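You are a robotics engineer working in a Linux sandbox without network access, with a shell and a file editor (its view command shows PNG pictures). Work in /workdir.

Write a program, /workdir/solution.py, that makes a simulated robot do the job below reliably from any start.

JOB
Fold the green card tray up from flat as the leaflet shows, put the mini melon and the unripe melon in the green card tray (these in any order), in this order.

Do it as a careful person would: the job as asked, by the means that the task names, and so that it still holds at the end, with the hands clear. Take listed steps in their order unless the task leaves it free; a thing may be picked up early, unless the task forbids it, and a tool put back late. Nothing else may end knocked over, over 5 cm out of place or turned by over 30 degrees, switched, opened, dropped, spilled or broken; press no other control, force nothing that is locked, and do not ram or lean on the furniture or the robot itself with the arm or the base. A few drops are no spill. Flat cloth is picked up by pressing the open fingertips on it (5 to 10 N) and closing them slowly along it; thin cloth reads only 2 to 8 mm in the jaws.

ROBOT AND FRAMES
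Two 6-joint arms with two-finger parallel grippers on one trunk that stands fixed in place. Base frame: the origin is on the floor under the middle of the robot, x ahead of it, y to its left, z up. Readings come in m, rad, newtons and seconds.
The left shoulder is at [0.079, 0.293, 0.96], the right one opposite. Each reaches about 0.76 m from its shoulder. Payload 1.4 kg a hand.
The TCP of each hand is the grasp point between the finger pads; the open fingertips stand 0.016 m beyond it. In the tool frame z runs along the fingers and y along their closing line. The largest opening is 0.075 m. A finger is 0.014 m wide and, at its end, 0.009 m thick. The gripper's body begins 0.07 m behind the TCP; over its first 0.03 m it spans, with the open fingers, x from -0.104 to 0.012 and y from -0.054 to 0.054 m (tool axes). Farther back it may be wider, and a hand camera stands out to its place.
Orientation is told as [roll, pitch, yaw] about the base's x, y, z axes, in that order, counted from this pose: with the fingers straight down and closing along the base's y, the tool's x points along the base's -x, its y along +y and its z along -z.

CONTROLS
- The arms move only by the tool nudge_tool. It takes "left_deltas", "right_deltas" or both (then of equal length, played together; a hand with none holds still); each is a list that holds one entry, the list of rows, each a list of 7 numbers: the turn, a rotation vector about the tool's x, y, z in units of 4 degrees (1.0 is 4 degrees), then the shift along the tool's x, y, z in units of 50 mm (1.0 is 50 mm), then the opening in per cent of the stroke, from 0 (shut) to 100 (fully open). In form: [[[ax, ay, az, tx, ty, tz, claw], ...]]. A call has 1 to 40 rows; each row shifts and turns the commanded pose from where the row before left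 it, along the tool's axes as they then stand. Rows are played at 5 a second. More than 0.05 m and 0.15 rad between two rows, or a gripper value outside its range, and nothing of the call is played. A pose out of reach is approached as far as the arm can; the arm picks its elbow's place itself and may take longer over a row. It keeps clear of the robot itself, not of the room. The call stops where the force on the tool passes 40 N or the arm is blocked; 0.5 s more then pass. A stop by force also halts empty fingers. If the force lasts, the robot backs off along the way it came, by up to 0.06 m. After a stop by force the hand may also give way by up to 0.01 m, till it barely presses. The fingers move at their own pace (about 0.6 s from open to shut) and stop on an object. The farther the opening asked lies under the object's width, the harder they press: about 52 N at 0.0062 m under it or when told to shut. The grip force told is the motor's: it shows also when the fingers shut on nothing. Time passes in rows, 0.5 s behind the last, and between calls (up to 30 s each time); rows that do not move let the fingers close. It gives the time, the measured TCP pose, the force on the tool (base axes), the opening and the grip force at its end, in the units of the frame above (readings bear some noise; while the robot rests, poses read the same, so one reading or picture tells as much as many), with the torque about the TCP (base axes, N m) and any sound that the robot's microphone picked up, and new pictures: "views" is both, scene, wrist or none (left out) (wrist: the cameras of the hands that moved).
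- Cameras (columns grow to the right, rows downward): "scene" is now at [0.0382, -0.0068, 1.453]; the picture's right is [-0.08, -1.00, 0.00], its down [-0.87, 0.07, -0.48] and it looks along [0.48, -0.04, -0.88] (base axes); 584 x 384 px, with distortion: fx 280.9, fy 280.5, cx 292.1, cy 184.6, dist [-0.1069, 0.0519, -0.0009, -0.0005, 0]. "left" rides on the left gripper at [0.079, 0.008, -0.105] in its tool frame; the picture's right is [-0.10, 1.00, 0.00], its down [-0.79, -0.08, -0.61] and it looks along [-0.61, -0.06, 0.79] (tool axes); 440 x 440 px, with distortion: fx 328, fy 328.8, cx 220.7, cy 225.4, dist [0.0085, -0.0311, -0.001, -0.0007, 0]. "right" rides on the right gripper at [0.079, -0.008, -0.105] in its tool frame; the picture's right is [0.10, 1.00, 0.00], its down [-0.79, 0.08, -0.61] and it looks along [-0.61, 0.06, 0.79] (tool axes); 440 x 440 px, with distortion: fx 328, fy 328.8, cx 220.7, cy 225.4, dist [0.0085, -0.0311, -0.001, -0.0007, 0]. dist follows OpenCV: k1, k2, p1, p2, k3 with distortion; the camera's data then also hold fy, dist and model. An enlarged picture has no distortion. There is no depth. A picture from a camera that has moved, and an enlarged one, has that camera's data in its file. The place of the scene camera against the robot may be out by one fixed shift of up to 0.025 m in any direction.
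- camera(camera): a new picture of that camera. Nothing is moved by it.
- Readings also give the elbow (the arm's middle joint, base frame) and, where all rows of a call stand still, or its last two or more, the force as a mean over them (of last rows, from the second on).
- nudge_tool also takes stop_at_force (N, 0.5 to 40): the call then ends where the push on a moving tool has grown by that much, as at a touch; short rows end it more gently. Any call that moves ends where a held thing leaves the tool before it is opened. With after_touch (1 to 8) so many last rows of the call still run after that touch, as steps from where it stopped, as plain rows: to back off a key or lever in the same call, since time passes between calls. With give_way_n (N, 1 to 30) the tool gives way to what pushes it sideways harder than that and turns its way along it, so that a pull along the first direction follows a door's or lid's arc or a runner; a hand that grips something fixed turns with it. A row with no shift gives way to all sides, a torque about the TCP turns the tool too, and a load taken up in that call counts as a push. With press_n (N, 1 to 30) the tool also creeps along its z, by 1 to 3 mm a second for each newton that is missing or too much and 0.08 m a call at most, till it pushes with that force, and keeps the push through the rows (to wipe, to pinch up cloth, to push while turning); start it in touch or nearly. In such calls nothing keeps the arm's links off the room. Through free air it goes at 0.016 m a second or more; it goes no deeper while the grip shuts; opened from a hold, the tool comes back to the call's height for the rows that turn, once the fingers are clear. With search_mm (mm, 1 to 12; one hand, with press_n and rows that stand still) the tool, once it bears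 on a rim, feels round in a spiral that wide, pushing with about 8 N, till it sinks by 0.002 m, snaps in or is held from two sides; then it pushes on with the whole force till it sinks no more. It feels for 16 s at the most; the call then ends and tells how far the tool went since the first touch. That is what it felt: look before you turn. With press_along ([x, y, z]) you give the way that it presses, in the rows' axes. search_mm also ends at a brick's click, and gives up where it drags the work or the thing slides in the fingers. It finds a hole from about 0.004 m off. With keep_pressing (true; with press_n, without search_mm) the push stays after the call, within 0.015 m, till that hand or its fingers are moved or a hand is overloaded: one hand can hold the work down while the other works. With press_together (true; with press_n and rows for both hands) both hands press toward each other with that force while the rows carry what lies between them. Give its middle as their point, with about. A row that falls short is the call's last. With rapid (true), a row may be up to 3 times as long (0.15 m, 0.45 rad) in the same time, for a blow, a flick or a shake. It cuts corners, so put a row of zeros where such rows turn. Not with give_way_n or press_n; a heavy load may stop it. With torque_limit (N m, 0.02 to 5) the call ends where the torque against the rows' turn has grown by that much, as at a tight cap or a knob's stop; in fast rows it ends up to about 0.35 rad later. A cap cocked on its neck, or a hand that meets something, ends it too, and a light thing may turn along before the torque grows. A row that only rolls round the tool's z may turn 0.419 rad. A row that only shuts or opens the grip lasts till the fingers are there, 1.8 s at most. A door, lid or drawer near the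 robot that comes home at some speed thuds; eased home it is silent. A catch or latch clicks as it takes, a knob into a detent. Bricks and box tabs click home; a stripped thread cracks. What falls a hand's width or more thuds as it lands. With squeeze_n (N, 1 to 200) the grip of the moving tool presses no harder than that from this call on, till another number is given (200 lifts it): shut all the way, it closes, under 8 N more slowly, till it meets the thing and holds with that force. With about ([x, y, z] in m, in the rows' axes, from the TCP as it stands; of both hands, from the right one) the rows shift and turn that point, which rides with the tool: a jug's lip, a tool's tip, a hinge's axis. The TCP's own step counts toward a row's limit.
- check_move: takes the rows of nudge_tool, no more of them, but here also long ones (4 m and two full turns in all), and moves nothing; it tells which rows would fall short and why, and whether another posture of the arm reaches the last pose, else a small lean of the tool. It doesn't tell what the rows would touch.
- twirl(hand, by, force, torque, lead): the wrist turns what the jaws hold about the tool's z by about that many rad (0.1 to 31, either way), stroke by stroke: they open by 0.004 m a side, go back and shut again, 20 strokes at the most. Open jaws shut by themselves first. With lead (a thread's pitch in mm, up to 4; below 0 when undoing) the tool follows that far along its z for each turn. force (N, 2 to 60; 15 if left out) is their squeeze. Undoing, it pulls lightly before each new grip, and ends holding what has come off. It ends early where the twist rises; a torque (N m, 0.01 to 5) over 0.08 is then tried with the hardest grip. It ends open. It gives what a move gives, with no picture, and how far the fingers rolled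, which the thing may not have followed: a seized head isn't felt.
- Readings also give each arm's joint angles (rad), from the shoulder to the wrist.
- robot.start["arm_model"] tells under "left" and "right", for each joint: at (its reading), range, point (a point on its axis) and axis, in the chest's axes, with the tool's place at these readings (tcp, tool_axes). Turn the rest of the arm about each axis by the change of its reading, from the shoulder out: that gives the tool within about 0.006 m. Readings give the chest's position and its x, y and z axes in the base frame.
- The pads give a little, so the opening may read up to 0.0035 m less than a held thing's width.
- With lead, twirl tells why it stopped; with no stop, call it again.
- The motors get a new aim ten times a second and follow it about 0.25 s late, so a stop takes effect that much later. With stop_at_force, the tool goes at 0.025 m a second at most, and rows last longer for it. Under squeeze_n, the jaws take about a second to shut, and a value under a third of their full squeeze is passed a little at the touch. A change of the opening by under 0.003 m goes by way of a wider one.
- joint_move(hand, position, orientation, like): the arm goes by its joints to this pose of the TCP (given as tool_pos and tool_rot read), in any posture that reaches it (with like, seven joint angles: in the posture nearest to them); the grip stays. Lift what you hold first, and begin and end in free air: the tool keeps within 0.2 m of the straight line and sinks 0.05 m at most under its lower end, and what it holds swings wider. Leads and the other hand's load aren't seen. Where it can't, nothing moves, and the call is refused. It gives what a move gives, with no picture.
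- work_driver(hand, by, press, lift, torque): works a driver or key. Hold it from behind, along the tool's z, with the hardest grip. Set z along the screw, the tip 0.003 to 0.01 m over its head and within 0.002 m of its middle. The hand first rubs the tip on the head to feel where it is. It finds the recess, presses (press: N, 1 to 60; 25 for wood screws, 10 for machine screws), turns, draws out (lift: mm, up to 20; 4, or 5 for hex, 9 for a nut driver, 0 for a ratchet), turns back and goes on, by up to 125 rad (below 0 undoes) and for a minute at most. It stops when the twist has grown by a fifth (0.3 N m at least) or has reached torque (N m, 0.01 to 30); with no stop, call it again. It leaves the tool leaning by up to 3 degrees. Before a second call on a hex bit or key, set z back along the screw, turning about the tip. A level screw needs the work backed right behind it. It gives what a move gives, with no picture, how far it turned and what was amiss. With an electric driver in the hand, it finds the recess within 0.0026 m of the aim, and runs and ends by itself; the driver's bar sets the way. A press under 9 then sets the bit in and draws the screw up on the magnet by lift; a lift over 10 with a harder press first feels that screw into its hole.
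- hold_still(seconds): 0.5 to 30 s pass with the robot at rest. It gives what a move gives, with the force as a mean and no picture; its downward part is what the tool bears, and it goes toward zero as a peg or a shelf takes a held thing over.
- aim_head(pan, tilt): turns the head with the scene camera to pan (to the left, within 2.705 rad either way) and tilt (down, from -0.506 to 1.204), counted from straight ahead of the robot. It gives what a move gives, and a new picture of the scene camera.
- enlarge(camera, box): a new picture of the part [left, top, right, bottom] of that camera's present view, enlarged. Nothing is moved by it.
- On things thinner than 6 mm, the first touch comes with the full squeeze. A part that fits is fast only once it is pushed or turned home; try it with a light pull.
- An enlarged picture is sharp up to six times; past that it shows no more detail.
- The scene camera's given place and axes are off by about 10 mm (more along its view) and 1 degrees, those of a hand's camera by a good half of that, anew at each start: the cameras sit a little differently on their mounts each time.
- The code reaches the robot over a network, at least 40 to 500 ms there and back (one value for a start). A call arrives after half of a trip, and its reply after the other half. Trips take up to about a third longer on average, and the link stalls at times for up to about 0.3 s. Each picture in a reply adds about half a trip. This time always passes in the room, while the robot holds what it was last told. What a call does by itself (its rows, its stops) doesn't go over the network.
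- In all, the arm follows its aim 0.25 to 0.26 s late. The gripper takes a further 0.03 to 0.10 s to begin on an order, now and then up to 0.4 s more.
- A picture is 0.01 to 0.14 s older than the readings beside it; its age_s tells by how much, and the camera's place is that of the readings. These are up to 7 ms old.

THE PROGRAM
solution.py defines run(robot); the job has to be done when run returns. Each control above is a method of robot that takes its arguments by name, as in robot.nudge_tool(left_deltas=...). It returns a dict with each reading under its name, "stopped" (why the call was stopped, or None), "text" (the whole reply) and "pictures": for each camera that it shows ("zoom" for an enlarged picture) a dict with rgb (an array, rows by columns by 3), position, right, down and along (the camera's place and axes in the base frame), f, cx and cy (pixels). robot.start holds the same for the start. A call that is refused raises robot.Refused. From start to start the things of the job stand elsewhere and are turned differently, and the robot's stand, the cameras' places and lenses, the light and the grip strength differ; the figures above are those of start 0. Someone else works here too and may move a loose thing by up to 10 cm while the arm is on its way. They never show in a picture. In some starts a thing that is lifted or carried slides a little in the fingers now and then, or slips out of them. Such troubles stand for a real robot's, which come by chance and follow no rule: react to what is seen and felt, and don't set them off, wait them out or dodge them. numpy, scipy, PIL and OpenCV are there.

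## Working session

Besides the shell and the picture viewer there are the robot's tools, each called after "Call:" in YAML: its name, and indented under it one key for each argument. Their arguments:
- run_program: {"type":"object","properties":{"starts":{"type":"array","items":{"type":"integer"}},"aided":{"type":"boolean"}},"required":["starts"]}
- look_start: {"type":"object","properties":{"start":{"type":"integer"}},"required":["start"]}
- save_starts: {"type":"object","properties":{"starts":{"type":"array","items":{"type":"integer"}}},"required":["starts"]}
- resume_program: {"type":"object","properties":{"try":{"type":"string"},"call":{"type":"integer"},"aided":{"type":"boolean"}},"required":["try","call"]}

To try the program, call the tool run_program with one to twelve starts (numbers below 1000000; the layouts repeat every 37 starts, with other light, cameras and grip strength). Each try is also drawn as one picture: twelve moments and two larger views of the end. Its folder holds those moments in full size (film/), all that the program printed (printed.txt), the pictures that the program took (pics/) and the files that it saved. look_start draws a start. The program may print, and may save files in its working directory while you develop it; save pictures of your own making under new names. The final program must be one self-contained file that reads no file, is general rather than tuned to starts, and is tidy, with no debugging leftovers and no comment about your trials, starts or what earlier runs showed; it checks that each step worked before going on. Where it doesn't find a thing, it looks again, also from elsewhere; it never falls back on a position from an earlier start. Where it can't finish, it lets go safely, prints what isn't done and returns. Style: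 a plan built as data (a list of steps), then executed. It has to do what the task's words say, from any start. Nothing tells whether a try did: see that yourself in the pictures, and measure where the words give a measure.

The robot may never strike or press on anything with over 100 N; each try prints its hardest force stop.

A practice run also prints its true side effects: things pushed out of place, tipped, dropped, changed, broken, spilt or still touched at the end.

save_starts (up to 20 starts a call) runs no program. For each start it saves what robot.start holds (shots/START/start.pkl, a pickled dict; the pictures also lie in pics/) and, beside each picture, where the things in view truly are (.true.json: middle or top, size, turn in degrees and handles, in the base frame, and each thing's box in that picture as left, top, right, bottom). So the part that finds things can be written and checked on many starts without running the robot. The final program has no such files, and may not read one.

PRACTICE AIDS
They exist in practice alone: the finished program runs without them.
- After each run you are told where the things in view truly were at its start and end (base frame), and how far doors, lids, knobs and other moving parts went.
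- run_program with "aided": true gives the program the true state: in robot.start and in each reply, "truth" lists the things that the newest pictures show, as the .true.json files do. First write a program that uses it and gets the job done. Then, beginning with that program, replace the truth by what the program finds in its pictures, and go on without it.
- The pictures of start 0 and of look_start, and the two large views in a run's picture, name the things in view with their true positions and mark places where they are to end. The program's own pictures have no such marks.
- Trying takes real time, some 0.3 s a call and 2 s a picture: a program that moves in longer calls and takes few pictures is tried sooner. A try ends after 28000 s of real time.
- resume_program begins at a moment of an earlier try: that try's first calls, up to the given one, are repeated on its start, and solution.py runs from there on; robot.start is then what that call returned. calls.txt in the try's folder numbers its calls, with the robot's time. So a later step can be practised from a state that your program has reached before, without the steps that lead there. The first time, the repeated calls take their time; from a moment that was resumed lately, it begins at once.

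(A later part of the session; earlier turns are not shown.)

```bash
cd /workdir; python3 tr.py 061 346 | cut -c1-200
```

```text
--- 346
survey (.309,.145,-58) W0,-2 share .92 None scene [-9 -1 9 -1 -9 1] mounts {'l': [1.0, 4.0, -2.0], 'r': [-9.0, 1.0, 7.0]}; melons m [.558 -.159 .771] u [.564 -.06 .772]; leaflet [.428 .262] 43 False
#23 29s lift far W; hold [45 -12] l at [81 128 -4] z(.00,.10) x180; at edge 4 dz 1 True l [83 133 1] F[5 8 4] w.0; lifted l [84 114 42] F[-2 8 -1] w.0; SEE l (.308,.144,-58) W1,14 ; MOVED blank has no
#45 95s half raise far W, to gain room; hold [45 -11] l at [101 125 -3] z(.19,-.23) x-177; pushed l [98 67 50] F[4 8 -0] w.0; SEE l (.309,.144,-58) W2,45
#58 drag to (.369,.174,-58) W; SEE l (.350,.178,-65) W2,44 [-1 E2,1] s.92W
#76 drag to (.369,.174,-58) W; SEE l (.352,.174,-65) W1,40 [-1 E3,1] [+1 E1,1 O2 I0] s.91W
#89 drag to (.369,.174,-58) W; SEE l (.357,.177,-67) W2,43 [-1 E3,2] [+1 E0,2 O2 I0] s.94W
#102 190s lift near W; hold [-45 24] r at [37 -136 5] z(-.25,-.19) x-3; at edge 4 dz 4 True r [40 -141 9] F[-2 -5 -0] w.0; lifted r [29 -84 55] F[4 -5 0] w.0; SEE r (.362,.174,-65) W9,43 [-1 E5,2 O2 I
#127 236s fold near W; hold [45 24] r at [88 -137 13] z(-.19,.23) x-177; pushed r [88 -60 59] F[-0 -10 0] w.2; pushed -4 r [87 -39 39] F[1 -7 17] w.2; SEE r (.363,.175,-65) W83,43 [-1 E-8,2] [+1 E-4,2
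#156 drag to (.363,-.005,-85) ; SEE l (.362,.003,-83) W85,43 [-1 E-8,2 O2 I-1] [+1 E-4,2 O3 I-2] s.75W
#172 359s fold far W; hold [-2 -27] l at [-68 112 19] z(.37,-.09) x-118; pushed l [-70 43 36] F[2 8 1] w.3; pushed -1 l [-60 55 11] F[-1 9 12] w.3; SEE l (.359,.006,-82) W85,72 [-1 E-8,1 O3 I-1] [+1 E
#196 408s crease far W again; hold [-2 -26] l at [-69 84 37] z(.36,-.22) x-95; pushed l [-72 33 40] F[-4 10 13] w.1; pushed -2 l [-73 20 24] F[-7 10 26] w.1; SEE l (.361,.008,-82) W85,99 [-1 E-7,-6 O3
#220 480s turn in near ear of left end; hold [44 0] l at [-171 -88 31] z(.32,-.00) x-33; pushed l [-89 -62 51] F[-1 -1 -1] w.2; SEE l (.360,.009,-82) W74,88 [-1 E86,-13 O3 I0] [+1 E-5,4 O0 I-3]
#238 520s turn in far ear of left end; hold [40 -2] l at [-170 75 29] z(.00,.00) x-15; pushed l [-87 46 47] F[-4 -4 -0] w.0; SEE l (.360,.011,-82) W74,79 [-1 E86,94 O2 I0] [+1 E-5,4 O3 I-3]
#259 576s turn in near ear of right end; hold [-0 2] r at [167 -88 36] z(-.32,-.00) x-163; pushed r [83 -72 57] F[1 4 -1] w.0; SEE r (.359,.008,-82) W83,79 [-1 E87,93 O2 I0] [+1 E11,3 O2 I-3]
#282 626s turn in near ear of right end; hold [0 1] r at [167 -72 38] z(-.32,.00) x-163; pushed r [84 -63 55] F[1 4 -2] w.1; SEE r (.359,.009,-82) W75,79 [-1 E88,93] [+1 E89,3 O2 I-3]
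#293 drag to (.329,.009,-72) W; SEE l (.338,.013,-72) W86,79 [-1 E87,95] [+1 E90,3 O2 I-3] s.74W
#309 682s turn in far ear of right end; hold [-81 1] r at [164 73 37] z(-.32,-.16) x161; pushed r [82 56 58] F[2 -5 1] w.1; SEE r (.338,.015,-72) W86,73 [-1 E88,96] [+1 E88,95 O4 I-3] ; SEE l (.339,.0
#335 737s straighten far W; hold [-38 -1] r at [91 85 52] z(-.37,.16) x-93; pushed r [92 72 56] F[1 7 -0] w.0; pushed on 3 r [92 71 56] F[1 7 -1] w.0; SEE r (.338,.016,-72) W86,89 [-1 E88,95] [+1 E88,
#354 770s lift flap of right end; hold [-41 -0] r at [250 -2 1] z(.10,.00) x-90; at edge 6 dz -5 False r [253 -1 -6] F[8 2 -2] w.0; lifted r [207 -1 83] F[0 2 -2] w.0; SEE r (.339,.013,-72) W86,89 [-1
#371 drag to (.328,.046,-72) W; SEE l (.333,.043,-73) W86,88 [-1 E89,95] [+1 E90,93 O2 I-2] s.81W
#387 817s lift flap of right end; hold [-41 0] r at [248 -3 1] z(.10,.00) x-90; at edge 8 dz -1 True r [249 -1 0] F[5 -4 2] w.0; lifted r [211 -2 89] F[3 1 -0] w.0; SEE r (.333,.042,-73) W86,88 [-1 E8
#410 847s raise outer wall of right end; hold [-83 1] r at [251 -4 -1] z(-.20,-.00) x-90; pushed r [100 -2 103] F[1 -4 2] w.1; SEE r (.332,.045,-73) W86,88 [-1 E89,95 O-2 I0] [+1 E89,94 O9 I-9]
#435 890s lift flap of right end; hold [-82 -0] r at [250 -3 1] z(.10,.00) x-90; at edge 7 dz 0 True r [252 -1 1] F[6 -0 -1] w.0; lifted r [208 0 91] F[-0 1 -1] w.0; SEE r (.332,.044,-73) W86,88 [-1 E
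#451 917s raise outer wall of right end; hold [-82 1] r at [250 -4 4] z(-.20,.00) x-90; pushed r [107 -3 107] F[3 -4 1] w.0; SEE r (.332,.045,-73) W86,88 [-1 E89,95 O-2 I0] [+1 E88,94 O32 I33]
#463 945s roll inner wall of right end over; hold [-82 0] r at [204 -3 76] z(.00,.00) x-90; STOP #470 row31 r 46N; !! right hand was stopped: row31 r 46N; SEE l (.335,.036,-73) W85,89 [+1 E88,94 O64 I
#483 980s roll inner wall of right end over; aim l s.65W; MOVED tray is not as it was l [-78 -4 155] F[1 -0 1] w75.3
#487 1017s straighten near W; aim l s.64W; MOVED tray is not as it was l [-40 -1 154] F[-3 -2 -1] w75.3
#491 1037s straighten near W; aim l s.64W; aim r s.53W; hold [-41 -2] r at [93 -86 57] z(-.19,.32) x-176; pushed r [94 -85 61] F[2 -8 4] w.0; pushed on 6 r [94 -85 60] F[3 -10 5] w.0; SEE r (.340,.039
#514 1109s straighten near W; aim r s.53W; hold [-41 -2] r at [92 -86 57] z(-.19,.32) x-176; pushed r [93 -86 60] F[0 -8 3] w.1; pushed on 7 r [92 -86 59] F[3 -8 5] w.1; SEE r (.347,.023,-73) W80,94 [
#535 1190s straighten near W; aim l s.60W; aim r s.65W; hold [-39 -1] r at [90 -86 55] z(-.19,.32) x-176; pushed r [93 -81 57] F[1 -9 0] w.0; pushed on 2 r [93 -81 57] F[1 -7 1] w.0; SEE r (.351,.008,
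#566 1297s roll inner wall of right end over; aim l s.62W; aim r s.58W; hold [-82 -2] r at [95 -2 116] z(-.00,.32) x-90; pushed r [103 -2 35] F[-0 -0 4] w3.9; pinched r [118 -1 36] F[-1 2 0] w.0; pres
#628 1451s seat tabs of right end; aim l s.59W; aim r s.64W; hold [-80 -1] r at [107 -4 42] z(.00,.00) x-90; pushed r [107 -4 25] F[4 -3 1] w29.8; pinched r [113 -3 27] F[-1 4 0] w2.3; pressed r [113 
#690 1569s seat tabs of right end; aim l s.63W; hold [-79 -0] r at [107 -4 42] z(.00,.00) x-90; pushed r [105 -3 24] F[-0 -0 -0] w29.0; pinched r [114 -2 26] F[-2 3 -2] w2.1; pressed r [114 -3 18] F[1
#759 drag to (.372,-.013,-79) ; aim l s.63W; SEE l (.379,-.006,-77) W81,92 [-1 E1,-2 O2 I1] [+1 E91,91 O95 I179] s.52W
#774 1730s turn in near ear of left end; aim r s.67W; MOVED tray is not as it was l [-350 44 330] F[0 2 -0] w74.5
#780 drag to (.389,-.029,-77) ; SEE l (.394,-.024,-74) W83,88 [+1 E87,92 O95 I179] s.67W
#795 1774s turn in near ear of left end; hold [42 5] l at [-172 -81 32] z(.17,-.00) x-46; pushed l [-89 -62 52] F[-1 0 1] w.1; SEE l (.394,-.023,-74) W74,84 [+1 E87,92 O96 I179]
#814 1815s turn in far ear of left end; hold [41 7] l at [-172 69 30] z(.32,-.00) x-33; pushed l [-90 47 53] F[-3 -2 1] w.0; SEE l (.394,-.023,-74) W74,75 [+1 E87,92 O96 I179]
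#825 1846s straighten near W; hold [38 8] l at [-98 -94 47] z(.37,.00) x-180; pushed l [-98 -81 53] F[-3 -7 1] w.1; pushed on 1 l [-98 -81 53] F[-3 -5 2] w.1; SEE l (.395,-.026,-74) W85,76 [+1 E87,92 
#836 1866s straighten far W; hold [41 4] l at [-102 80 45] z(.20,.00) x-61; pushed l [-102 76 47] F[-0 10 0] w.0; pushed on 7 l [-103 75 46] F[-1 9 1] w.0; SEE l (.394,-.023,-74) W84,82 [+1 E87,92 O96
#847 1886s straighten near W; hold [37 6] l at [-100 -83 48] z(.37,.00) x-180; pushed l [-102 -82 52] F[-3 -6 0] w.0; pushed on 2 l [-102 -82 52] F[-2 -5 -0] w.0; SEE l (.396,-.025,-74) W84,82 [+1 E87
#858 1906s straighten far W; hold [41 4] l at [-101 73 46] z(.20,-.00) x-61; pushed l [-103 76 46] F[-4 2 0] w.2; pushed on 7 l [-103 76 46] F[-2 9 2] w.2; SEE l (.395,-.022,-74) W84,83 [+1 E87,92 O96
#876 1936s straighten far W; hold [39 -3] l at [-101 73 46] z(.20,-.00) x-90; pushed l [-102 64 46] F[0 4 1] w.2; pushed on -3 l [-102 64 46] F[1 4 0] w.2; SEE l (.395,-.022,-74) W84,89 [+1 E88,94 O97
#894 1965s lift flap of left end; hold [41 -2] l at [-257 -6 0] z(-.10,-.00) x-90; at edge 6 dz -1 True l [-260 -2 1] F[-7 -1 0] w.0; lifted l [-222 -2 90] F[-4 1 1] w.0; SEE l (.394,-.021,-74) W84,89
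#909 1985s raise outer wall of left end; hold [41 -1] l at [-258 -6 -3] z(.20,.00) x-90; pushed l [-103 -5 103] F[-4 -3 0] w.0; SEE l (.394,-.022,-74) W85,89 [-1 E88,97 O10 I-1] [+1 E88,95 O97 I179]
#924 2017s lift flap of left end; hold [41 -2] l at [-257 -6 -1] z(-.10,.00) x-90; at edge 5 dz -1 True l [-261 -4 1] F[-8 -1 -0] w.0; lifted l [-215 -3 89] F[-1 1 -3] w.0; SEE l (.395,-.021,-74) W84,
#939 2046s raise outer wall of left end; hold [40 -2] l at [-254 -6 12] z(.20,-.00) x-61; pushed l [-105 -4 106] F[-5 -4 2] w.0; SEE l (.396,-.022,-74) W84,89 [-1 E86,95 O46 I21] [+1 E88,95 O97 I179]
#951 2077s roll inner wall of left end over; hold [80 0] l at [-197 -6 88] z(.00,.00) x-90; pushed l [-111 -5 26] F[-0 0 5] w31.8; pinched l [-118 -6 27] F[2 2 2] w8.3; HEARD click, click; pressed l [
#987 2137s pick up mini melon; melons m [.561 -.158 .771] u [.572 -.06 .771]; grasp r 0/0 tilt 22 slope 9 cam -.3 skew 1; close [-4 3 1] False; grasp r 0/0 tilt 22 slope 9 cam -.3 skew 0; stage 1 lag 
#998 2224s lay mini melon in tray; aim r s.61W; laid 9 r [-68 4 30] F[3 -2 6] w52.6; aim r s.60W; melons m [.397 .031 .772] u [.572 -.06 .772]
#1018 2248s pick up unripe melon; melons m [.396 .031 .772] u [.572 -.06 .772]; grasp r 0/0 tilt 22 slope 9 cam -.3 skew 6; close [-6 5 1] False; grasp r 5/0 tilt 22 slope 9 cam -.3 skew 8; stage 1 la
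#1029 2316s lay unripe melon in tray; laid -2 r [30 -3 22] F[-1 1 10] w54.0; melons m [.396 .031 .772] u [.416 -.058 .772]
```

```bash
cd /workdir; python3 tr.py 061 346 | grep -E "^#(451|463|483|487|491|514|535|566|628) " | cut -c1-900; cat t11.py; cat sh.py; ls runs | tail -5; ls runs/061_start346
```

```text
#451 917s raise outer wall of right end; hold [-82 1] r at [250 -4 4] z(-.20,.00) x-90; pushed r [107 -3 107] F[3 -4 1] w.0; SEE r (.332,.045,-73) W86,88 [-1 E89,95 O-2 I0] [+1 E88,94 O32 I33]
#463 945s roll inner wall of right end over; hold [-82 0] r at [204 -3 76] z(.00,.00) x-90; STOP #470 row31 r 46N; !! right hand was stopped: row31 r 46N; SEE l (.335,.036,-73) W85,89 [+1 E88,94 O64 I54] s.62W
#483 980s roll inner wall of right end over; aim l s.65W; MOVED tray is not as it was l [-78 -4 155] F[1 -0 1] w75.3
#487 1017s straighten near W; aim l s.64W; MOVED tray is not as it was l [-40 -1 154] F[-3 -2 -1] w75.3
#491 1037s straighten near W; aim l s.64W; aim r s.53W; hold [-41 -2] r at [93 -86 57] z(-.19,.32) x-176; pushed r [94 -85 61] F[2 -8 4] w.0; pushed on 6 r [94 -85 60] F[3 -10 5] w.0; SEE r (.340,.039,-73) W81,93 [+1 E90,89 O62 I29] s.57W
#514 1109s straighten near W; aim r s.53W; hold [-41 -2] r at [92 -86 57] z(-.19,.32) x-176; pushed r [93 -86 60] F[0 -8 3] w.1; pushed on 7 r [92 -86 59] F[3 -8 5] w.1; SEE r (.347,.023,-73) W80,94 [+1 E83,74 O82 I35] s.70W; SEE l (.349,.014,-73) W80,94 [+1 E83,86 O88 I29] s.63W
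#535 1190s straighten near W; aim l s.60W; aim r s.65W; hold [-39 -1] r at [90 -86 55] z(-.19,.32) x-176; pushed r [93 -81 57] F[1 -9 0] w.0; pushed on 2 r [93 -81 57] F[1 -7 1] w.0; SEE r (.351,.008,-73) W80,93 [+1 E89,89 O95 I19] s.65W; SEE l (.351,.008,-73) W81,93 [+1 E89,89 O96 I18] s.61W
#566 1297s roll inner wall of right end over; aim l s.62W; aim r s.58W; hold [-82 -2] r at [95 -2 116] z(-.00,.32) x-90; pushed r [103 -2 35] F[-0 -0 4] w3.9; pinched r [118 -1 36] F[-1 2 0] w.0; pressed r [118 -1 28] F[0 -1 6] w.0; pressed r [119 -1 24] F[1 0 8] w.0; pressed r [115 -1 19] F[-1 -1 9] w.0; pinched r [118 -2 34] F[-0 1 -2] w.1; pressed r [119 -3 26] F[1 -0 2] w.1; pressed r [119 -2 21] F[1 -1 2] w.1; pressed r [119 -3 17] F[-0 0 2] w.1; pinched r [119 -3 36] F[-0 0 -1] w.1; pressed r [119 -4 26] F[-1 -0 1] w.1; pressed r [119 -3 22] F[-0 -0 2] w.1; pressed r [119 -2 16] F[-0 -0 2] w.1; pinched r [119 -2 34] F[-0 -0 -2] w.0; pressed r [119 -3 26] F[0 0 1] w.0; pressed r [120 -3 21] F[0 -1 1] w.0; pressed r [119 -3 17] F[0 0 2] w.0; pinched r [119 -2 35] F[1 1 -3] w.0; pressed r [119 -2 26] F[0 -1 1] w.0; pressed r [118 -2 20] F[1 0 2] w.0; pressed r [119 -2 16] F[-0 -0 2] w
#628 1451s seat tabs of right end; aim l s.59W; aim r s.64W; hold [-80 -1] r at [107 -4 42] z(.00,.00) x-90; pushed r [107 -4 25] F[4 -3 1] w29.8; pinched r [113 -3 27] F[-1 4 0] w2.3; pressed r [113 -4 20] F[0 -2 3] w2.7; pressed r [113 -3 13] F[1 -3 3] w2.7; pressed r [113 -4 9] F[0 0 3] w2.7; pinched r [113 -5 25] F[-2 3 -2] w2.2; pressed r [113 -5 17] F[2 -3 1] w2.9; pressed r [114 -4 13] F[0 -0 1] w2.9; pressed r [114 -4 9] F[-0 -1 2] w2.9; pinched r [113 -2 25] F[0 0 0] w2.0; pressed r [113 -3 19] F[0 -1 1] w2.7; pressed r [113 -4 13] F[1 -2 2] w2.7; pressed r [113 -4 10] F[0 0 6] w2.7; pinched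 r [113 -3 25] F[0 0 1] w2.0; pressed r [113 -4 18] F[0 1 1] w2.6; pressed r [113 -4 14] F[-0 0 2] w2.6; pressed r [113 -4 10] F[1 -2 5] w2.6; pinched r [113 -4 24] F[0 -0 1] w2.0; pressed r [113 -4 18] F[-0 1 2] w2.7; pressed r [113 -4 13] F[1 -1 2] w2.7; pressed r [114 -4 9] F[-1 3 6] w2.7;
from vlib import *
run,a,b=sys.argv[1],int(sys.argv[2]),int(sys.argv[3])
for it in log_of(run):
    if it[0]=='call' and a<=it[1]<=b and not it[5]:
        k,r=it[3],it[4]; arm=next((n[:-7] for n in k if n.endswith('_deltas')),k.get('hand','left'))
        rows=np.array(k.get(arm+'_deltas',[[[0]*7]])[0])
        print(it[1],it[2][:5],arm[0],len(rows),f"len {length(rows[:,3:6]).sum()*50:.0f}",{n:v for n,v in k.items() if n in('press_n','squeeze_n')},f"{r['clock']:.1f}",*[f"{x[0]} {(pose_of(r,x).tip*1e3).round()} F{np.round(r[x+'_wrist_force'])} w{r[x+'_gripper_width']*1e3:.1f} g{r[x+'_finger_force']:.0f}" for x in ARMS],r['heard'])
"""sh.py RUN_startN cols scale n1 n2 ... | a-b : montage of logged pictures"""
from vlib import *
run=sys.argv[1]; S=shots_of(run); ns=[]
for a in sys.argv[4:]:
    if '-' in a: lo,hi=map(int,a.split('-')); ns+=[n for n in S if lo<=n<=hi]
    else: ns.append(int(a))
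ims=[]
for n in ns:
    im=decode(S[n][1])['rgb'][...,::-1]; s=float(sys.argv[3])*440/max(im.shape[:2])
    im=cv2.resize(im,None,fx=s,fy=s,interpolation=cv2.INTER_AREA).copy(); cv2.putText(im,f'{n} {S[n][0]}',(4,16),0,.5,(255,255,255),1); ims.append(im)
montage(ims,int(sys.argv[2])); print(ns)
061_start319
061_start320
061_start321
061_start346
061_start347
calls.txt
film
film.png
log00.pkl
log01.pkl
log02.pkl
log03.pkl
log04.pkl
pics
printed.txt
solution.py
trace.txt
```

```bash
cd /workdir; cat src/e_see.py
```

```text
# ------------------------------------------------------------------ seeing

GREEN, WARM = 0.11, 0.2  # log colour ratios, against grey, from which a pixel is card or else table and cut edge
AREA_OF_A_POINT = 8e-5  # so much green area counts like one point of border
MELONS = ("mini melon", "unripe melon")
MELON_HEIGHT = TABLE + 0.031
CUT_EDGES = {"wall": (1,), "ear": (0, 1, 2, 3), "outer": (0, 2), "strip": (0, 2), "inner": (0, 1, 2)}
CREASE_RANGES = {"wall": (0, 97, 4), "ear": (-44, 105, 4), "outer": (0, 71, 5), "inner": (-5, 126, 5)}  # at rest, but for a closed end
PENNED_EAR = (84, 105, 4)  # behind a raised outer wall


def colour_ratios(rgb):
    """Per pixel, in logarithms: green over red, red over blue, and brightness."""
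    red, green, blue = np.moveaxis(np.log(cv2.GaussianBlur(rgb.astype(np.float32), (0, 0), 0.8) + 6), -1, 0)
    return np.dstack([green - red, red - blue, green])


def colour_cast(picture):
    """The ratios of grey in a camera: the robot, which is in every picture, is the least warm of what is not green."""
    ratios = colour_ratios(picture["rgb"]).reshape(-1, 3)
    ratios = ratios[ratios[:, 0] < 0]
    return np.median(ratios[ratios[:, 1] < np.percentile(ratios[:, 1], 25)], 0) * np.float32([1, 1, 0])


def sample(image, pixels):
    """Values at a table of pixels; zero, which is grey, outside the picture."""
    return cv2.remap(image, np.clip(pixels, -9, 9999).astype(np.float32), None, cv2.INTER_LINEAR)


@dataclass
class View:
    """A picture without distortion and its camera, which may be off, by as much as the doubt, in a shift and a turn about the pivot.

    The error is what has been put right so far. The tints are greenness and warmth, with pale floor and paper counted as table.
    """
    ratios: np.ndarray
    f: float
    centre: np.ndarray
    position: np.ndarray
    R: np.ndarray
    pivot: np.ndarray
    doubt: np.ndarray
    error: np.ndarray = field(default_factory=lambda: np.zeros(6))
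    joints: np.ndarray = None
    tints: np.ndarray = None
    robot: np.ndarray = None

    @classmethod
    def of(cls, picture, cast, doubt):
        rgb, f, centre = picture["rgb"], picture["f"], np.array([picture["cx"], picture["cy"]])
        lens = np.array([[f, 0, centre[0]], [0, picture.get("fy", f), centre[1]], [0, 0, 1]])
        plain = np.array([[f, 0, centre[0]], [0, f, centre[1]], [0, 0, 1]])
        ratios = cv2.undistort(colour_ratios(rgb) - cast, lens, np.array(picture.get("dist", np.zeros(5)), float), None, plain)
        position, R = np.array(picture["position"]), np.column_stack([picture[way] for way in ("right", "down", "along")])
        return cls(ratios, f, centre, position, Rotation.from_matrix(R).as_matrix(), position, doubt)

    def moved(self, error):
        spin, pivot = turn(error[3:]), self.pivot + error[:3]
        return replace(self, position=pivot + spin @ (self.position - self.pivot), R=spin @ self.R, pivot=pivot, error=self.error + error)

    def with_robot(self, balls):
        """The view with the mask of the robot, which these balls fill, and its tints."""
        mask, ahead = np.zeros(self.ratios.shape[:2], np.uint8), (balls[:, :3] - self.position) @ self.R[:, 2] > balls[:, 3] + 0.02
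        for pixel, scale, radius in zip(*self.project(balls[ahead, :3]), balls[ahead, 3]):
            cv2.circle(mask, pixel.astype(int).tolist(), int(radius * scale) + 2, 1, -1)
        greenness, warmth, brightness = np.moveaxis(self.ratios, -1, 0)
        card = np.append(brightness[(greenness > 2 * GREEN) & (warmth < WARM)], np.median(brightness))
        pale = (greenness < GREEN) & (brightness > np.percentile(card, 75) + 0.25) & (mask == 0)
        return replace(self, robot=mask > 0, tints=np.dstack([greenness, np.where(pale, np.maximum(warmth, 2 * WARM), warmth)]))

    def project(self, points):
        """Pixels of points, and the pixels that a metre spans there."""
        local = (points - self.position) @ self.R
        scale = self.f / np.maximum(local[..., 2], 1e-3)
        return self.centre + local[..., :2] * each(scale), scale

    def rays(self, pixels):
        return np.concatenate([(pixels - self.centre) / self.f, np.ones_like(pixels[..., :1])], -1) @ self.R.T

    def outline(self, tray, names):
        """The part of the picture that these panels fill."""
        mask, panels = np.zeros(self.ratios.shape[:2], np.uint8), tray.panels()
        for hinge, rising, along, outline in map(panels.get, names):
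            cv2.fillConvexPoly(mask, np.int32(self.project(hinge + outline @ [rising, along])[0].clip(-4000, 4000)), 1)
        return mask

    def card_map(self):
        """1 where the picture shows green card, -1 where it shows what lies behind it, 0 where something hides both."""
        greenness, warmth = np.moveaxis(self.tints, -1, 0)
        return np.float32((greenness > 2 * GREEN) & (warmth < WARM)) - ((greenness < 0) & (warmth > WARM))


class Card:
    """The panels as prisms, each in its own axes, and points along the rims of their faces."""
    names = list(Tray(0, 0, 0).panels())

    def __init__(self):
        planes, cut, rims = [], [], []
        for index, (name, (*_, outline)) in enumerate(Tray(0, 0, 0).panels().items()):
            sides = list(zip(outline, np.roll(outline, -1, 0)))
            normals = [unit(np.array([b[1] - a[1], a[0] - b[0], 0])) for a, b in sides]
            planes.append([[*n, n[:2] @ a] for n, (a, _) in zip(normals, sides)] + [[0, 0, s, CARD / 2] for s in (1, -1, 1)][:7 - len(sides)])
            cut.append([k in CUT_EDGES.get(name[0], ()) for k in range(7)])
            for (a, b), s in product(sides, SIDES):
                count = int(np.ceil(length(b - a) / 0.006))
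                rims += [[index, *a + (b - a) * (k + 0.5) / count, s * CARD / 2, *unit(b - a), 0] for k in range(count)]
        self.planes, self.cut, rims = np.array(planes), np.array(cut), np.array(rims)
        self.panel, self.point, self.tangent = rims[:, 0].astype(int), rims[:, 1:4], rims[:, 4:]

    @staticmethod
    def frames(tray):
        hinge, rising, along = (np.array(column) for column in list(zip(*tray.panels().values()))[:3])
        return hinge, np.stack([rising, along, np.cross(rising, along)], -1)

    def place(self, frames, chosen):
        hinge, R = (values[self.panel[chosen]] for values in frames)
        return hinge + (R @ each(self.point[chosen]))[..., 0], (R @ each(self.tangent[chosen]))[..., 0]

    def cast(self, frames, origin, rays):
        """For each ray the panel that it meets first (else -1), and whether it meets green there."""
        hinge, R = frames
        normals = self.planes[..., :3] @ np.swapaxes(R, 1, 2)
        slope = (rays @ normals.reshape(-1, 3).T).reshape(len(rays), -1, 7) + 1e-12
        reach = (self.planes[..., 3] + dot(normals, (hinge - origin)[:, None])) / slope
        entering = np.where(slope < 0, reach, 0)
        enter, leave = entering.max(-1), np.where(slope > 0, reach, np.inf).min(-1)
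        first, ray = np.where(enter < leave, enter, np.inf).argmin(1), np.arange(len(rays))
        met = (enter < leave)[ray, first]
        return np.where(met, first, -1), met & ~self.cut[first, entering[ray, first].argmax(-1)]

    def borders(self, tray, view, panels=None):
        """The rim points at which the view should show green give way to table or cut edge: (index, pixel, normal, scale)."""
        frames = self.frames(tray)
        chosen = np.flatnonzero(np.isin(self.panel, [self.names.index(name) for name in panels or self.names]))
        points, tangents = self.place(frames, chosen)
        pixels, scale = view.project(points)
        along = view.project(points + tangents * 0.001)[0] - pixels
        normals = unit(along[:, ::-1] * [1, -1] + 1e-9)
        shown = (pixels > 3).all(1) & (pixels < np.array(view.ratios.shape[1::-1]) - 3).all(1) & (length(along) > 0.0003 * scale)
        chosen, pixels, normals, scale = (values[shown] for values in (chosen, pixels, normals, scale))
        if not len(chosen):
            return chosen, pixels, normals, scale
        probe, own = normals * each(np.maximum(0.0014 * scale, 2.0)), self.panel[chosen]
        (behind, green_behind), (ahead, green_ahead) = (self.cast(frames, view.position, view.rays(pixels + s * probe)) for s in SIDES)
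        facing = dot(frames[1][own, :, 2], view.position - frames[0][own]) * self.point[chosen, 2] > 0
        border = (green_behind != green_ahead) & ((behind == own) | (ahead == own)) & (facing | (np.where(green_behind, behind, ahead) != own))
        return tuple(values[border] for values in (chosen, pixels, normals * each(np.where(green_behind, 1, -1)), scale))


MODEL = Card()


def border_offsets(view, pixels, normals, scale, reach):
    """How far out from each point the picture's nearest such border lies (else infinite), and whether the spot is hidden."""
    if not len(pixels):
        return np.zeros(0), np.zeros(0, bool)
    count = int(reach * np.median(scale)) + 5
    offsets = np.arange(-count, count + 1)
    greenness, warmth = np.moveaxis(sample(view.tints, pixels[:, None] + each(offsets) * normals[:, None]), -1, 0)
    card, brown = (greenness > 1.5 * GREEN) & (warmth < 1.5 * WARM), (greenness < GREEN) & (warmth > WARM)
    before, after = greenness[:, 3:-4] - GREEN, greenness[:, 4:-3] - GREEN
    found = (before > 0) & (after <= 0) & (card[:, :-7] | card[:, 2:-5]) & (brown[:, 7:] | brown[:, 5:-2])
    where = np.where(found, offsets[3:-4] + before / np.maximum(before - after, 1e-6), np.inf) / each(scale)
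    hidden = ~(card | brown)[:, [count - 4, count + 4]].all(1)
    return where[np.arange(len(where)), np.abs(where).argmin(1)], hidden


def agreement(tray, views, panels=None, tolerance=0.002):
    """The length of border, in points, that the views bear out, and that they should."""
    borne, due = 0.0, 0.0
    for view in views:
        offsets, hidden = border_offsets(view, *MODEL.borders(tray, view, panels)[1:], 3 * tolerance)
        fits = np.exp(-0.5 * (offsets / tolerance) ** 2)
        borne, due = borne + fits.sum(), due + np.maximum(fits, ~hidden).sum()
    return borne, due


def refine(tray, doubt, views, errors, reaches):
    """Fits the tray's place and creases and the cameras' errors to the borders; doubt tells how far each may be off."""
    prior = np.concatenate([tray.numbers(), np.zeros(6 * len(views))])
    doubt = np.concatenate([doubt, *(view.doubt for view in views)])
    x, size = np.concatenate([tray.numbers(), *errors]), len(tray.numbers())

    def state(x):
        return Tray.of(x[:size]), [view.moved(error) for view, error in zip(views, x[size:].reshape(-1, 6))]

    def misfits(x, matches):
        tray, views = state(x)
        frames = MODEL.frames(tray)
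        return np.concatenate([dot(view.project(MODEL.place(frames, chosen)[0])[0] - target, normals)
                               for view, (chosen, target, normals) in zip(views, matches)])

    for reach in reaches:
        now, matches = state(x), []
        for view in now[1]:
            chosen, pixels, normals, scale = MODEL.borders(now[0], view)
            offsets, _ = border_offsets(view, pixels, normals, scale, reach)
            chosen, pixels, normals, scale, offsets = (v[np.isfinite(offsets)] for v in (chosen, pixels, normals, scale, offsets))
            matches.append((chosen, pixels + normals * each(offsets * scale), normals / each(scale)))
        misfit = misfits(x, matches)
        slopes = np.column_stack([(misfits(x + 1e-5 * way, matches) - misfit) / 1e-5 for way in np.eye(len(x))])
        step = np.zeros(len(x))
        for _ in range(4):
            weight = 1 / (1 + ((misfit + slopes @ step) / (reach / 4)) ** 2) ** 2 / max(reach / 2, 0.0015) ** 2
            knowledge = slopes.T @ (slopes * each(weight)) + np.diag(doubt ** -2.0)
            step = np.linalg.solve(knowledge, (prior - x) / doubt ** 2 - slopes.T @ (weight * misfit))
        x = x + step
    return Tray.of(x[:size]), x[size:].reshape(-1, 6)


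FINGER_POINT = np.array([0.006, 0.001, 0.015])  # the point of a finger as its camera sees it, from the middle of its pad's plane


def mount_error(views, pose):
    """How far a hand's camera sits from its given place, in tool axes, told by its open fingertips: these are
    dark and grey in all of its views. The pose is that of the last view."""
    greenness, warmth, brightness = np.moveaxis(np.max([view.ratios for view in views], 0), -1, 0)
    tips = pose.p + np.array([(FINGER_POINT + [0, pose.opening / 2, 0]) * [1, s, 1] for s in SIDES]) @ pose.R.T
    view, seen = views[-1], []
    for column, row in view.project(tips)[0].round().astype(int):
        window = np.s_[row - 70:row + 90, column - 85:column + 85]
        dark = (greenness[window] < 2 * GREEN) & (warmth[window] < 1.5 * WARM) & (brightness[window] < np.percentile(brightness[window][-15:], 14) + 0.5)
        _, labels = cv2.connectedComponents(cv2.morphologyEx(np.uint8(dark), cv2.MORPH_OPEN, np.ones((3, 3))))
        finger = labels == np.bincount(labels[-1], labels[-1] > 0).argmax()
        top = finger.any(1).argmax()
        if not (0 < top < 130 and 7 < finger[top + 12].sum() < 34):
            return np.zeros(3)
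        seen.append([column - 85 + np.nonzero(finger[top:top + 3])[1].mean(), row - 70 + top - 0.5])
    rays = unit(view.rays(np.array(seen)))
    across = np.eye(3) - rays[:, :, None] * rays[:, None, :]
    position = np.linalg.solve(across.sum(0), (across @ each(tips)).sum(0))[:, 0]
    return (position - view.position) @ pose.R


def best_placing(points, weights, maps, guess, spread):
    """Where on the table (x, y, yaw) a set of weighted points gathers most from the (view, map) pairs, and how much."""
    best, step = np.array(guess, float), np.array([0.02, 0.02, 0.12])
    for counts in (np.ceil(spread / step), (3, 3, 3), (3, 3, 3)):
        xs, ys, yaws = (middle + size * np.arange(-count, count + 1) for middle, size, count in zip(best, step, counts))
        shifts = np.array([(x, y, TABLE) for x, y in product(xs, ys)])
        scores = np.array([sum(sample(image, view.project(shifts[:, None] + points @ turn(UP * yaw).T)[0]) @ weights
                               for view, image in maps) for yaw in yaws])
        yaw, shift = np.unravel_index(scores.argmax(), scores.shape)
        best, step = np.array([*shifts[shift, :2], yaws[yaw]]), step / 3
    return best, scores.max()


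def locate_tray(tray, views, spread):
    """The tray's rough place, from its green against the table all round it."""
    frames = Card.frames(Tray(0, 0, 0, tray.angles))
    grid = np.array([(u, v, TABLE) for u in np.arange(-0.3, 0.31, 0.02) for v in np.arange(-0.18, 0.19, 0.02)])
    covered = MODEL.cast(frames, UP * 100, grid - UP * 100)[0] >= 0
    far = length(grid[:, None] - grid[covered]).min(1)
    points, weights = grid[far < 0.045] - UP * TABLE, np.where(covered, 1.0, -0.6)[far < 0.045]
    place, _ = best_placing(points, weights, [(view, view.card_map()) for view in views], (tray.x, tray.y, tray.yaw), spread)
    return Tray(*place, tray.angles)


def first_error(tray, view, spread):
    """The level shift and turn of a view's camera that bring the tray roughly to where the picture shows it."""
    shown = locate_tray(tray, [view], spread)
    spin = UP * (tray.yaw - shown.yaw)
    return np.array([*tray.at(0, 0) + turn(spin) @ (view.pivot - shown.at(0, 0)) - view.pivot, *spin])


def scan_creases(tray, creases, views):
    """The angles of a crease, or of a flap's two, that the views bear out best by borders and by green area;
    where they tell nothing, the angles stay."""
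    kind, end = creases[0][:2]
    panels = {"wall": [creases[0], ("ear", -1, end), ("ear", 1, end)], "ear": creases}.get(kind, [("outer", end), ("strip", end), ("inner", end)])
    others, hidden = [name for name in MODEL.names if name not in panels], [("ear", end, side) for side in SIDES if kind == "outer"]
    gains = [view.card_map() * (1 - view.outline(tray, others)) / np.float32(AREA_OF_A_POINT * view.project(tray.at(0, 0, WALL))[1] ** 2) for view in views]
    now = np.array([tray.angles[crease] for crease in creases])

    def merit(angles):
        folded = tray.folded(dict(zip(creases, angles)))
        borne, due = agreement(folded, views, panels + hidden, 0.003)
        area = sum(np.vdot(gain, view.outline(folded, panels)) for gain, view in zip(gains, views))
        return borne - 0.4 * due + area - 3 * np.abs(angles - now).mean()

    ranges = [PENNED_EAR] if kind == "ear" and tray.degrees("outer", end) > 24 else [CREASE_RANGES[crease[0]] for crease in creases]
    options = np.radians([*product(*(np.arange(*span) for span in ranges)), *[(90, 180)] * (kind == "outer")])
    return tray.folded(dict(zip(creases, max([now, *options], key=merit))))


@dataclass
class Sighting:
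    """The tray, the views as they were fitted to it, and for each its error and the length of border that it bears out and that it should."""
    tray: Tray
    views: list
    errors: np.ndarray
    borne: np.ndarray
    due: np.ndarray

    @property
    def share(self):
        return self.borne.sum() / max(self.due.sum(), 40)

    @property
    def merit(self):
        return (self.borne - 0.4 * self.due).sum()

    @property
    def sure(self):
        return self.share > 0.7 and (self.borne > 0.55 * self.due - 8).all()

    def surprise(self, tray, worked):
        """How much merit it takes to believe that creases which were not worked have changed so from this tray's."""
        return 10 * sum(abs(self.tray.angles[crease] - tray.angles[crease]) for crease in CREASES if crease not in worked)


def fit_tray(tray, creases, views, errors):
    """Fits the tray to the views, beginning with these errors of theirs; the creases named may be anywhere in their range."""
    def fit(start, free, errors, reaches=(0.018, 0.014, 0.01, 0.007, 0.005)):
        doubt = np.array([0.015, 0.015, 0.08] + [0.2 if crease in free else 0.03 for crease in CREASES])
        fitted, found = refine(start, doubt, views, errors, reaches)
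        moved = [view.moved(error) for view, error in zip(views, found)]
        return Sighting(fitted, moved, found, *np.transpose([agreement(fitted, [view]) for view in moved]))

    groups = [[crease, ("inner", crease[1])] if crease[0] == "outer" else [crease] for crease in CREASES if crease in creases and crease[0] != "inner"]
    seen = max((fit(tray, free, errors) for free in {(), tuple(creases)}), key=lambda seen: seen.merit)
    for _ in range(3):
        scanned = seen.tray
        for group in groups:
            scanned = scan_creases(scanned, group, seen.views)
        if np.abs(scanned.numbers() - seen.tray.numbers()).max() < 0.1:
            break
        seen = fit(replace(tray, angles=scanned.angles), creases, errors)
    return fit(seen.tray, creases, seen.errors, (0.006, 0.004, 0.003))


def find_leaflet(views):
    """The leaflet: paper and green drawings, with neither just beside or below them."""
    grid = np.array(list(product(np.arange(-0.255, 0.26, 0.03), np.arange(-0.045, 0.33, 0.03))))
    inside = (np.abs(grid[:, 0]) < 0.21) & (grid[:, 1] > 0)
    points = np.column_stack([np.where(grid[:, 1] > 0, 0.588, 1) * grid[:, 1], grid[:, 0], 0.809 * np.maximum(grid[:, 1], 0)])
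    maps = []
    for view in views:
        greenness, warmth, brightness = np.moveaxis(view.ratios, -1, 0)
        table = (greenness < 0) & (warmth > 1.5 * WARM)
        paper = (warmth < WARM / 2) & (brightness > np.median(brightness[table]) - 0.1)
        drawn = cv2.dilate(np.uint8((greenness > GREEN) & (cv2.blur(np.float32(paper), (31, 31)) > 0.15)), np.ones((5, 5))) > 0
        maps.append((view, np.float32(np.where(drawn, 1.5, 0.5 * paper * ~view.robot - table))))
    (x, y, yaw), _ = best_placing(points, np.where(inside, 1.0, -1.0), maps, (0.55, 0.1, 0), (0.35, 0.55, 1.6))
    return Leaflet(np.array([x, y, TABLE]), heading(yaw))


def find_table(views, tray):
    """The outline of the table top as far as it is known: all between the patches that most views show in its warm colour,
    and what lies under the flat tray behind the straight front edge."""
    grid, votes = np.stack(np.meshgrid(np.arange(0.05, 0.9, 0.005), np.arange(-0.5, 0.6, 0.005), [TABLE]), -1)[:, :, 0], 0
    for view in views:
        pixels = view.project(grid)[0]
        warmth, shown = sample(view.ratios[..., 1], pixels), sample(np.float32(~view.robot), pixels) > 0.99
        usual = np.median(np.append(warmth[shown & (warmth > 1.5 * WARM)], 2 * WARM))
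        votes = votes + shown * np.sign(0.3 * usual - np.abs(warmth - usual))
    seen = np.vstack([grid[cv2.morphologyEx(np.uint8(votes > 1), cv2.MORPH_OPEN, np.ones((5, 5))) > 0], tray.at(0, 0)])
    inward = max(heading(np.radians(np.arange(-60, 61, 2))), key=lambda way: ((seen @ way < (seen @ way).min() + 0.012) & (seen[:, 0] > 0.27)).sum())
    card = MODEL.place(MODEL.frames(tray), slice(None))[0]
    return cv2.convexHull(np.float32([*seen, *card[card @ inward > (seen @ inward).min()]])[:, :2].copy())


def fruit_map(view):
    greenness, warmth, _ = np.moveaxis(view.ratios, -1, 0)
    return cv2.morphologyEx(np.float32(greenness + warmth > 0.75), cv2.MORPH_OPEN, np.ones((3, 3)))


def unripe_map(view, fruit):
    """The part of the fruit that is the unripe melon: all that its green patches span, for its stripes and ends are yellow."""
    size = 2 * int(0.15 * np.sqrt(fruit.sum())) + 1
    green = (cv2.blur((view.ratios[..., 0] + 0.08) * fruit, (size, size)) > 0) & (fruit > 0)
    count, blobs = cv2.connectedComponents(np.uint8(fruit))
    spanned = np.zeros(fruit.shape, np.uint8)
    for blob in (blobs == label for label in range(1, count)):
        if green[blob].mean() > 0.08:
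            hull = cv2.fillConvexPoly(np.zeros_like(spanned), cv2.convexHull(cv2.findNonZero(np.uint8(green & blob))), 1)
            spanned |= blob if hull[blob].mean() > 0.8 else hull
    return spanned > 0


def find_melons(view):
    """The melons that a view shows, by name, each with the share of its outline that is seen."""
    fruit = fruit_map(view)
    green = unripe_map(view, fruit)
    blind = np.pad(view.robot[6:-6, 6:-6], 6, constant_values=True)
    found = {}
    for name, kind, glow in zip(MELONS, (~green, green), (0.0, -1.2)):
        outlines, _ = cv2.findContours(np.uint8(kind & (fruit > 0)), cv2.RETR_EXTERNAL, cv2.CHAIN_APPROX_NONE)
        hidden = blind | (cv2.dilate(fruit * ~kind, np.ones((5, 5))) > 0)
        rims = [outline[~hidden[outline[:, 0, 1], outline[:, 0, 0]], 0] for outline in sorted(outlines, key=cv2.contourArea)[-3:]]
        sights = [fit_melon(view, rim, glow) for rim in rims if len(rim) > 16]
        if sights := [(melon, share) for melon, share in sights if share > 0.45 and (np.abs(melon.centre - [0.55, 0, MELON_HEIGHT]) < [0.5, 0.7, 0.045]).all()]:
            found[name] = max(sights, key=lambda sight: sight[1] * view.project(sight[0].centre)[1])
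    return found


def fit_melon(view, rim, glow):
    """The lying melon whose outline runs through the rim's pixels; by its colour it looks about glow pixels larger than it is."""
    middle, radius = cv2.minEnclosingCircle(np.float32(rim))
    distance = 0.034 * view.f / radius
    rays = unit(view.rays(rim[::len(rim) // 100 + 1].astype(float)))
    height_doubt = 0.002 + np.hypot(view.doubt[2], view.doubt[3] * distance)

    def misfits(x):
        balls = Melon(x[:3], x[3]).balls(9)
        return (length(np.cross(balls[:, :3] - view.position, rays[:, None])) - balls[:, 3]).min(1) * view.f / distance - x[4]

    def costs(x):
        noise = 0.5 + 0.001 * view.f / distance
        robust = np.arctan(misfits(x) / noise) * np.sqrt(40 / len(rays))
        return [*robust, (x[2] - MELON_HEIGHT) / height_doubt, (x[4] - glow) / np.hypot(0.6, 0.025 * radius)]

    centre = view.position + unit(view.rays(np.array(middle))) * distance
    best = min((least_squares(costs, [*centre, yaw, glow], x_scale=[0.01, 0.01, 0.01, 0.5, 1], max_nfev=30) for yaw in (0, 1, 2)),
               key=lambda fit: fit.cost)
    scale = view.project(best.x[:3])[1]
    return Melon(best.x[:3], best.x[3]), (np.abs(misfits(best.x)) < 1 + 0.002 * scale).mean() * min(len(rim) / (6 * MELON_WIDE * scale), 1)


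class Play:
    """How far a hand truly is from its readings (shift and turn), learnt as if its joints and its base were each a little off."""
    scatter = np.repeat([0.003, 0.014], 3)

    def __init__(self, arm):
        self.arm, self.knowledge, self.evidence = arm, np.diag(np.repeat([0.01, 0.04, 0.007], 3) ** -2.0), np.zeros(9)

    def slopes(self, q):
        pose, points, directions = chain(self.arm, q)
        return np.hstack([np.hstack([np.cross(directions, pose.p - points), directions]).T, np.eye(6, 3)])

    def error(self, q):
        return self.slopes(q) @ np.linalg.solve(self.knowledge, self.evidence)

    def doubt(self, q):
        return np.hypot(self.scatter, np.sqrt(np.diag(self.slopes(q) @ np.linalg.solve(self.knowledge, self.slopes(q).T))))

    def learn(self, q, error):
        weighted = self.slopes(q).T / self.scatter ** 2
        self.knowledge, self.evidence = self.knowledge + weighted @ self.slopes(q), self.evidence + weighted @ error


class Eyes:
    """The cameras, and what has been learnt of their errors."""

    def __init__(self, rig):
        self.rig, pictures = rig, rig.robot.start["pictures"]
        self.casts = {camera: colour_cast(picture) for camera, picture in pictures.items()}
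        self.mounts, self.plays = dict.fromkeys(ARMS, np.zeros(3)), {arm: Play(arm) for arm in ARMS}
        self.scene_error, self.scene_doubt = np.zeros(6), np.full(6, 0.02)
        self.whole_scene = View.of(pictures["scene"], self.casts["scene"], self.scene_doubt)

    def scene(self, around=None):
        """The scene camera's view, enlarged round some points if they are given."""
        if around is None:
            picture = self.rig.call("camera", camera="scene")["pictures"]["scene"]
        else:
            pixels, scale = self.whole_scene.moved(self.scene_error).project(around)
            margin, size = 0.04 * scale.max(), np.array(self.whole_scene.ratios.shape[1::-1])
            box = [*np.clip(pixels.min(0) - margin, 0, size - 60), *np.clip(pixels.max(0) + margin, 60, size)]
            picture = self.rig.call("enlarge", camera="scene", box=[int(side) for side in box])["pictures"]["zoom"]
        return View.of(picture, self.casts["scene"], self.scene_doubt).moved(self.scene_error).with_robot(self.rig.all_balls())

    def hand(self, arm):
        """A hand's view, whose errors count about the TCP."""
        picture, play = self.rig.call("camera", camera=arm)["pictures"][arm], self.plays[arm]
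        pose, q = self.rig.pose(arm), self.rig.joints(arm)
        view = View.of(picture, self.casts[arm], play.doubt(q))
        view = replace(view, position=view.position + pose.R @ self.mounts[arm], pivot=pose.p, joints=q)
        return view.with_robot(self.rig.all_balls()).moved(play.error(q))

    def hand_error(self, arm):
        """How far a hand truly is from where it reads."""
        return self.plays[arm].error(self.rig.joints(arm))[:3]

    def learn_mount(self, arm, views, poses):
        """Learns how a hand's camera sits from its first views, taken with open jaws at these poses; gives them, set right."""
        self.mounts[arm] = mount_error(views, poses[-1])
        return [replace(view, position=view.position + pose.R @ self.mounts[arm]) for view, pose in zip(views, poses)]

    def learn_play(self, arms, seen):
        for arm, view, borne, due in zip(arms, seen.views[1:], seen.borne[1:], seen.due[1:]):
            if borne > 0.75 * max(due, 70):
                self.plays[arm].learn(view.joints, view.error)

    def calibrate(self, arms, hands):
        """Finds the flat tray, if it can, and learns from these hands' views of it how far the scene camera is off."""
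        tray = locate_tray(PLACE_FOR_ENDS, [self.scene(), *hands], (0.3, 0.4, np.pi / 2))
        views = [self.scene(tray.corners()), *hands]
        seen = fit_tray(tray, (), views, [first_error(tray, view, (0.06, 0.06, 0.12)) for view in views])
        if seen.share < 0.5:
            return None
        self.scene_error, self.scene_doubt = seen.views[0].error, np.repeat([0.001, 0.002], 3)
        self.learn_play(arms, seen)
        return seen

    def sight(self, tray, arms, creases, search, twice):
        """Looks at the tray with the scene camera and these hands; if it isn't there, or if told so, all round that place.
        If that is not enough, every crease that may have changed is doubted."""
        hands = [self.hand(arm) for arm in arms]
        views, still = [self.scene(tray.corners()), *hands], [np.zeros(6)] * (len(arms) + 1)
        seen = fit_tray(tray, creases, views, still)
        if search or twice or not seen.sure:
            guess = locate_tray(tray, [self.scene(), *hands], (0.14, 0.14, 0.7))
            if guess.distance_to(tray) > 0.03:
                views = [self.scene(guess.corners()), *hands]
            seen = max(seen, fit_tray(guess, creases, views, still), key=lambda seen: seen.merit)
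            if twice or not seen.sure:
                starts = [guess, replace(seen.tray, angles=tray.angles)]
                doubted = [fit_tray(start, [*creases, *tray.loose_creases()], views,
                                    [still[0], *(first_error(start, view, (0.02, 0.02, 0.1)) for view in hands)]) for start in starts]
                seen = max(seen, *doubted, key=lambda seen: seen.merit - seen.surprise(tray, creases))
        self.learn_play(arms, seen)
        return seen
```

```bash
cd /workdir; python3 sh.py 061_start346 4 0.9 461-492
```

```text
[462, 463, 466, 467, 479, 480, 481, 482, 483, 485, 486, 487, 489, 490, 491]
```

```bash
cd /workdir; cat t17.py t61.py; python3 t11.py 061_start346 466 480
```

```text
"""replay logged pictures through the real Eyes: t17.py RUN_startN ... ; prints looks that end off the truth"""
import os; os.environ['OMP_NUM_THREADS']=os.environ['OPENBLAS_NUM_THREADS']='1'
from vlib import *
cv2.setNumThreads(1)
class FakeRobot: pass
class FakeRig(Rig):
    def __init__(s,L):
        st=next(it for it in L if it[0]=='start'); s.casts=st[2]; s.calls={it[1]:it for it in L if it[0]=='call'}
        s.robot=FakeRobot(); N=s.N
        s.robot.start=start(N) if os.path.exists(f'/workdir/shots/{N}/start.pkl') else None
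        if s.robot.start is None:
            first=lambda c: decode(next(it for it in L if it[0]=='call' and it[2]=='camera' and it[3]['camera']==c)[5])
            s.robot.start={**st[1],'pictures':{c:first(c) for c in('scene','left','right')}}
        s.reply=st[1]; s.span=[]
    def call(s,control,camera,**k):
        want=[n for n in s.span if s.calls[n][2]==control and s.calls[n][3]['camera']==camera] or [n for n in s.span if s.calls[n][3].get('camera')==camera]
        n=want[-1] if control=='enlarge' or camera=='scene' else want[0]
        s.reply={**s.calls[n][4],'pictures':{'zoom' if control=='enlarge' else camera:decode(s.calls[n][5])}}; return s.reply
def replay(run,each_look=None):
    L=log_of(run); FakeRig.N=int(run.split('start')[1]); rig=FakeRig(L); eyes=Eyes(rig); eyes.casts=rig.casts; out=[]
    last=next(it for it in L if it[0]=='calibrate')[1]; pics=[n for n in range(1,last+1) if rig.calls[n][5]]
    arms=[];hands=[]
    for arm in ARMS:
        V=[];P=[]
        for n in pics:
            if rig.calls[n][3]['camera']==arm: rig.span=[n]; V.append(eyes.hand(arm)); P.append(rig.pose(arm))
        for v in eyes.learn_mount(arm,V[-3:],P[-3:]): arms.append(arm); hands.append(v)
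    rig.span=pics; seen=eyes.calibrate(arms,hands)
    out.append(f'{run} survey {fmt(seen.tray)} {seen.share:.2f}'); prev=seen.tray
    looks=[it for it in L if it[0]=='sight']; bad=0; bias=None
    for it in looks:
        _,first,last,guess,arms,creases,search,serr,mounts,got,errs,share,true=it
        rig.span=[n for n in range(first,last+1) if rig.calls[n][5]]
        g=Tray.of(guess); s=eyes.sight(g,arms,creases,search,False)
        if each_look: each_look(it,s)
        T=Tray.of(got if true is None else true); d=np.degrees(s.tray.numbers()-T.numbers())[3:]
        if np.abs(d).max()>6 or s.share<.65: bad+=1; out.append(f"   {first} {creases[:1]} s{s.share:.2f} {off(s.tray,T)} | {fmt(T)[18:]}")
    out.append(f'   {bad} of {len(looks)}'); return out
if __name__=='__main__':
    from multiprocessing import Pool
    for out in Pool(2).imap(replay,sys.argv[1:]): print('\n'.join(out),flush=True)
"""compare new Eyes with logged results"""
exec(open('t17.py').read().split("if __name__")[0])
def one(run):
    out=[]
    def f(it,s):
        got,T=Tray.of(it[9]),Tray.of(it[-1]); d=np.degrees(s.tray.numbers()-got.numbers())[3:]
        if np.abs(d).max()>5 or s.tray.distance_to(got)>.005: out.append(f"  {it[1]} {it[5][:1]} old s{it[-2]:.2f} {off(got,T)} | new s{s.share:.2f} {off(s.tray,T)}")
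    replay(run,f); return run,out
if __name__=='__main__':
    from multiprocessing import Pool
    for run,out in Pool(2).imap(one,sys.argv[1:]): print(run); print('\n'.join(out),flush=True)
468 nudge r 2 len 0 {} 957.8 l [308. 123. 744.] F[-3.  2. 16.] w0.0 g44 r [ 401. -169.  893.] F[-2. -0.  0.] w8.1 g0 
469 nudge r 3 len 78 {} 959.1 l [308. 123. 744.] F[-2.  2. 16.] w0.0 g44 r [ 400. -177.  819.] F[ 1. -0.  2.] w8.1 g0 
470 nudge r 31 len 209 {'squeeze_n': 200} 966.1 l [309. 123. 744.] F[-1.  1.  5.] w0.0 g44 r [361. -60. 801.] F[ 2. -1. 16.] w32.2 g6 
471 nudge r 2 len 0 {} 967.3 l [309. 123. 745.] F[ 0. -0.  6.] w0.0 g44 r [360. -60. 799.] F[0. 0. 9.] w47.2 g0 
472 nudge r 2 len 22 {} 968.4 l [309. 123. 745.] F[-0.  0.  6.] w0.0 g44 r [358. -62. 814.] F[ 0. -1. -1.] w47.2 g0 
473 nudge l 2 len 0 {} 969.4 l [309. 123. 745.] F[-0. -0.  5.] w0.0 g44 r [358. -62. 815.] F[ 0. -0. -1.] w47.2 g0 
474 nudge l 10 len 125 {} 972.1 l [309. 123. 867.] F[ 1.  0. -2.] w0.0 g44 r [358. -62. 815.] F[ 2. -0. -1.] w47.2 g0 
475 joint r 1 len 0 {} 973.0 l [309. 123. 867.] F[ 1. -0. -2.] w0.0 g44 r [358. -62. 814.] F[0. 0. 0.] w47.2 g0 
476 nudge r 13 len 379 {} 976.2 l [309. 123. 868.] F[ 0.  0. -0.] w0.0 g44 r [ 344. -286. 1068.] F[4. 1. 2.] w75.0 g0 
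477 joint l 1 len 0 {} 977.1 l [309. 123. 867.] F[ 0.  1. -0.] w0.0 g44 r [ 344. -286. 1068.] F[3. 1. 2.] w75.0 g0 
478 nudge l 13 len 368 {} 980.4 l [ 321.  409. 1068.] F[-1.  0. -3.] w75.3 g0 r [ 344. -286. 1068.] F[2. 1. 1.] w75.0 g0 
```

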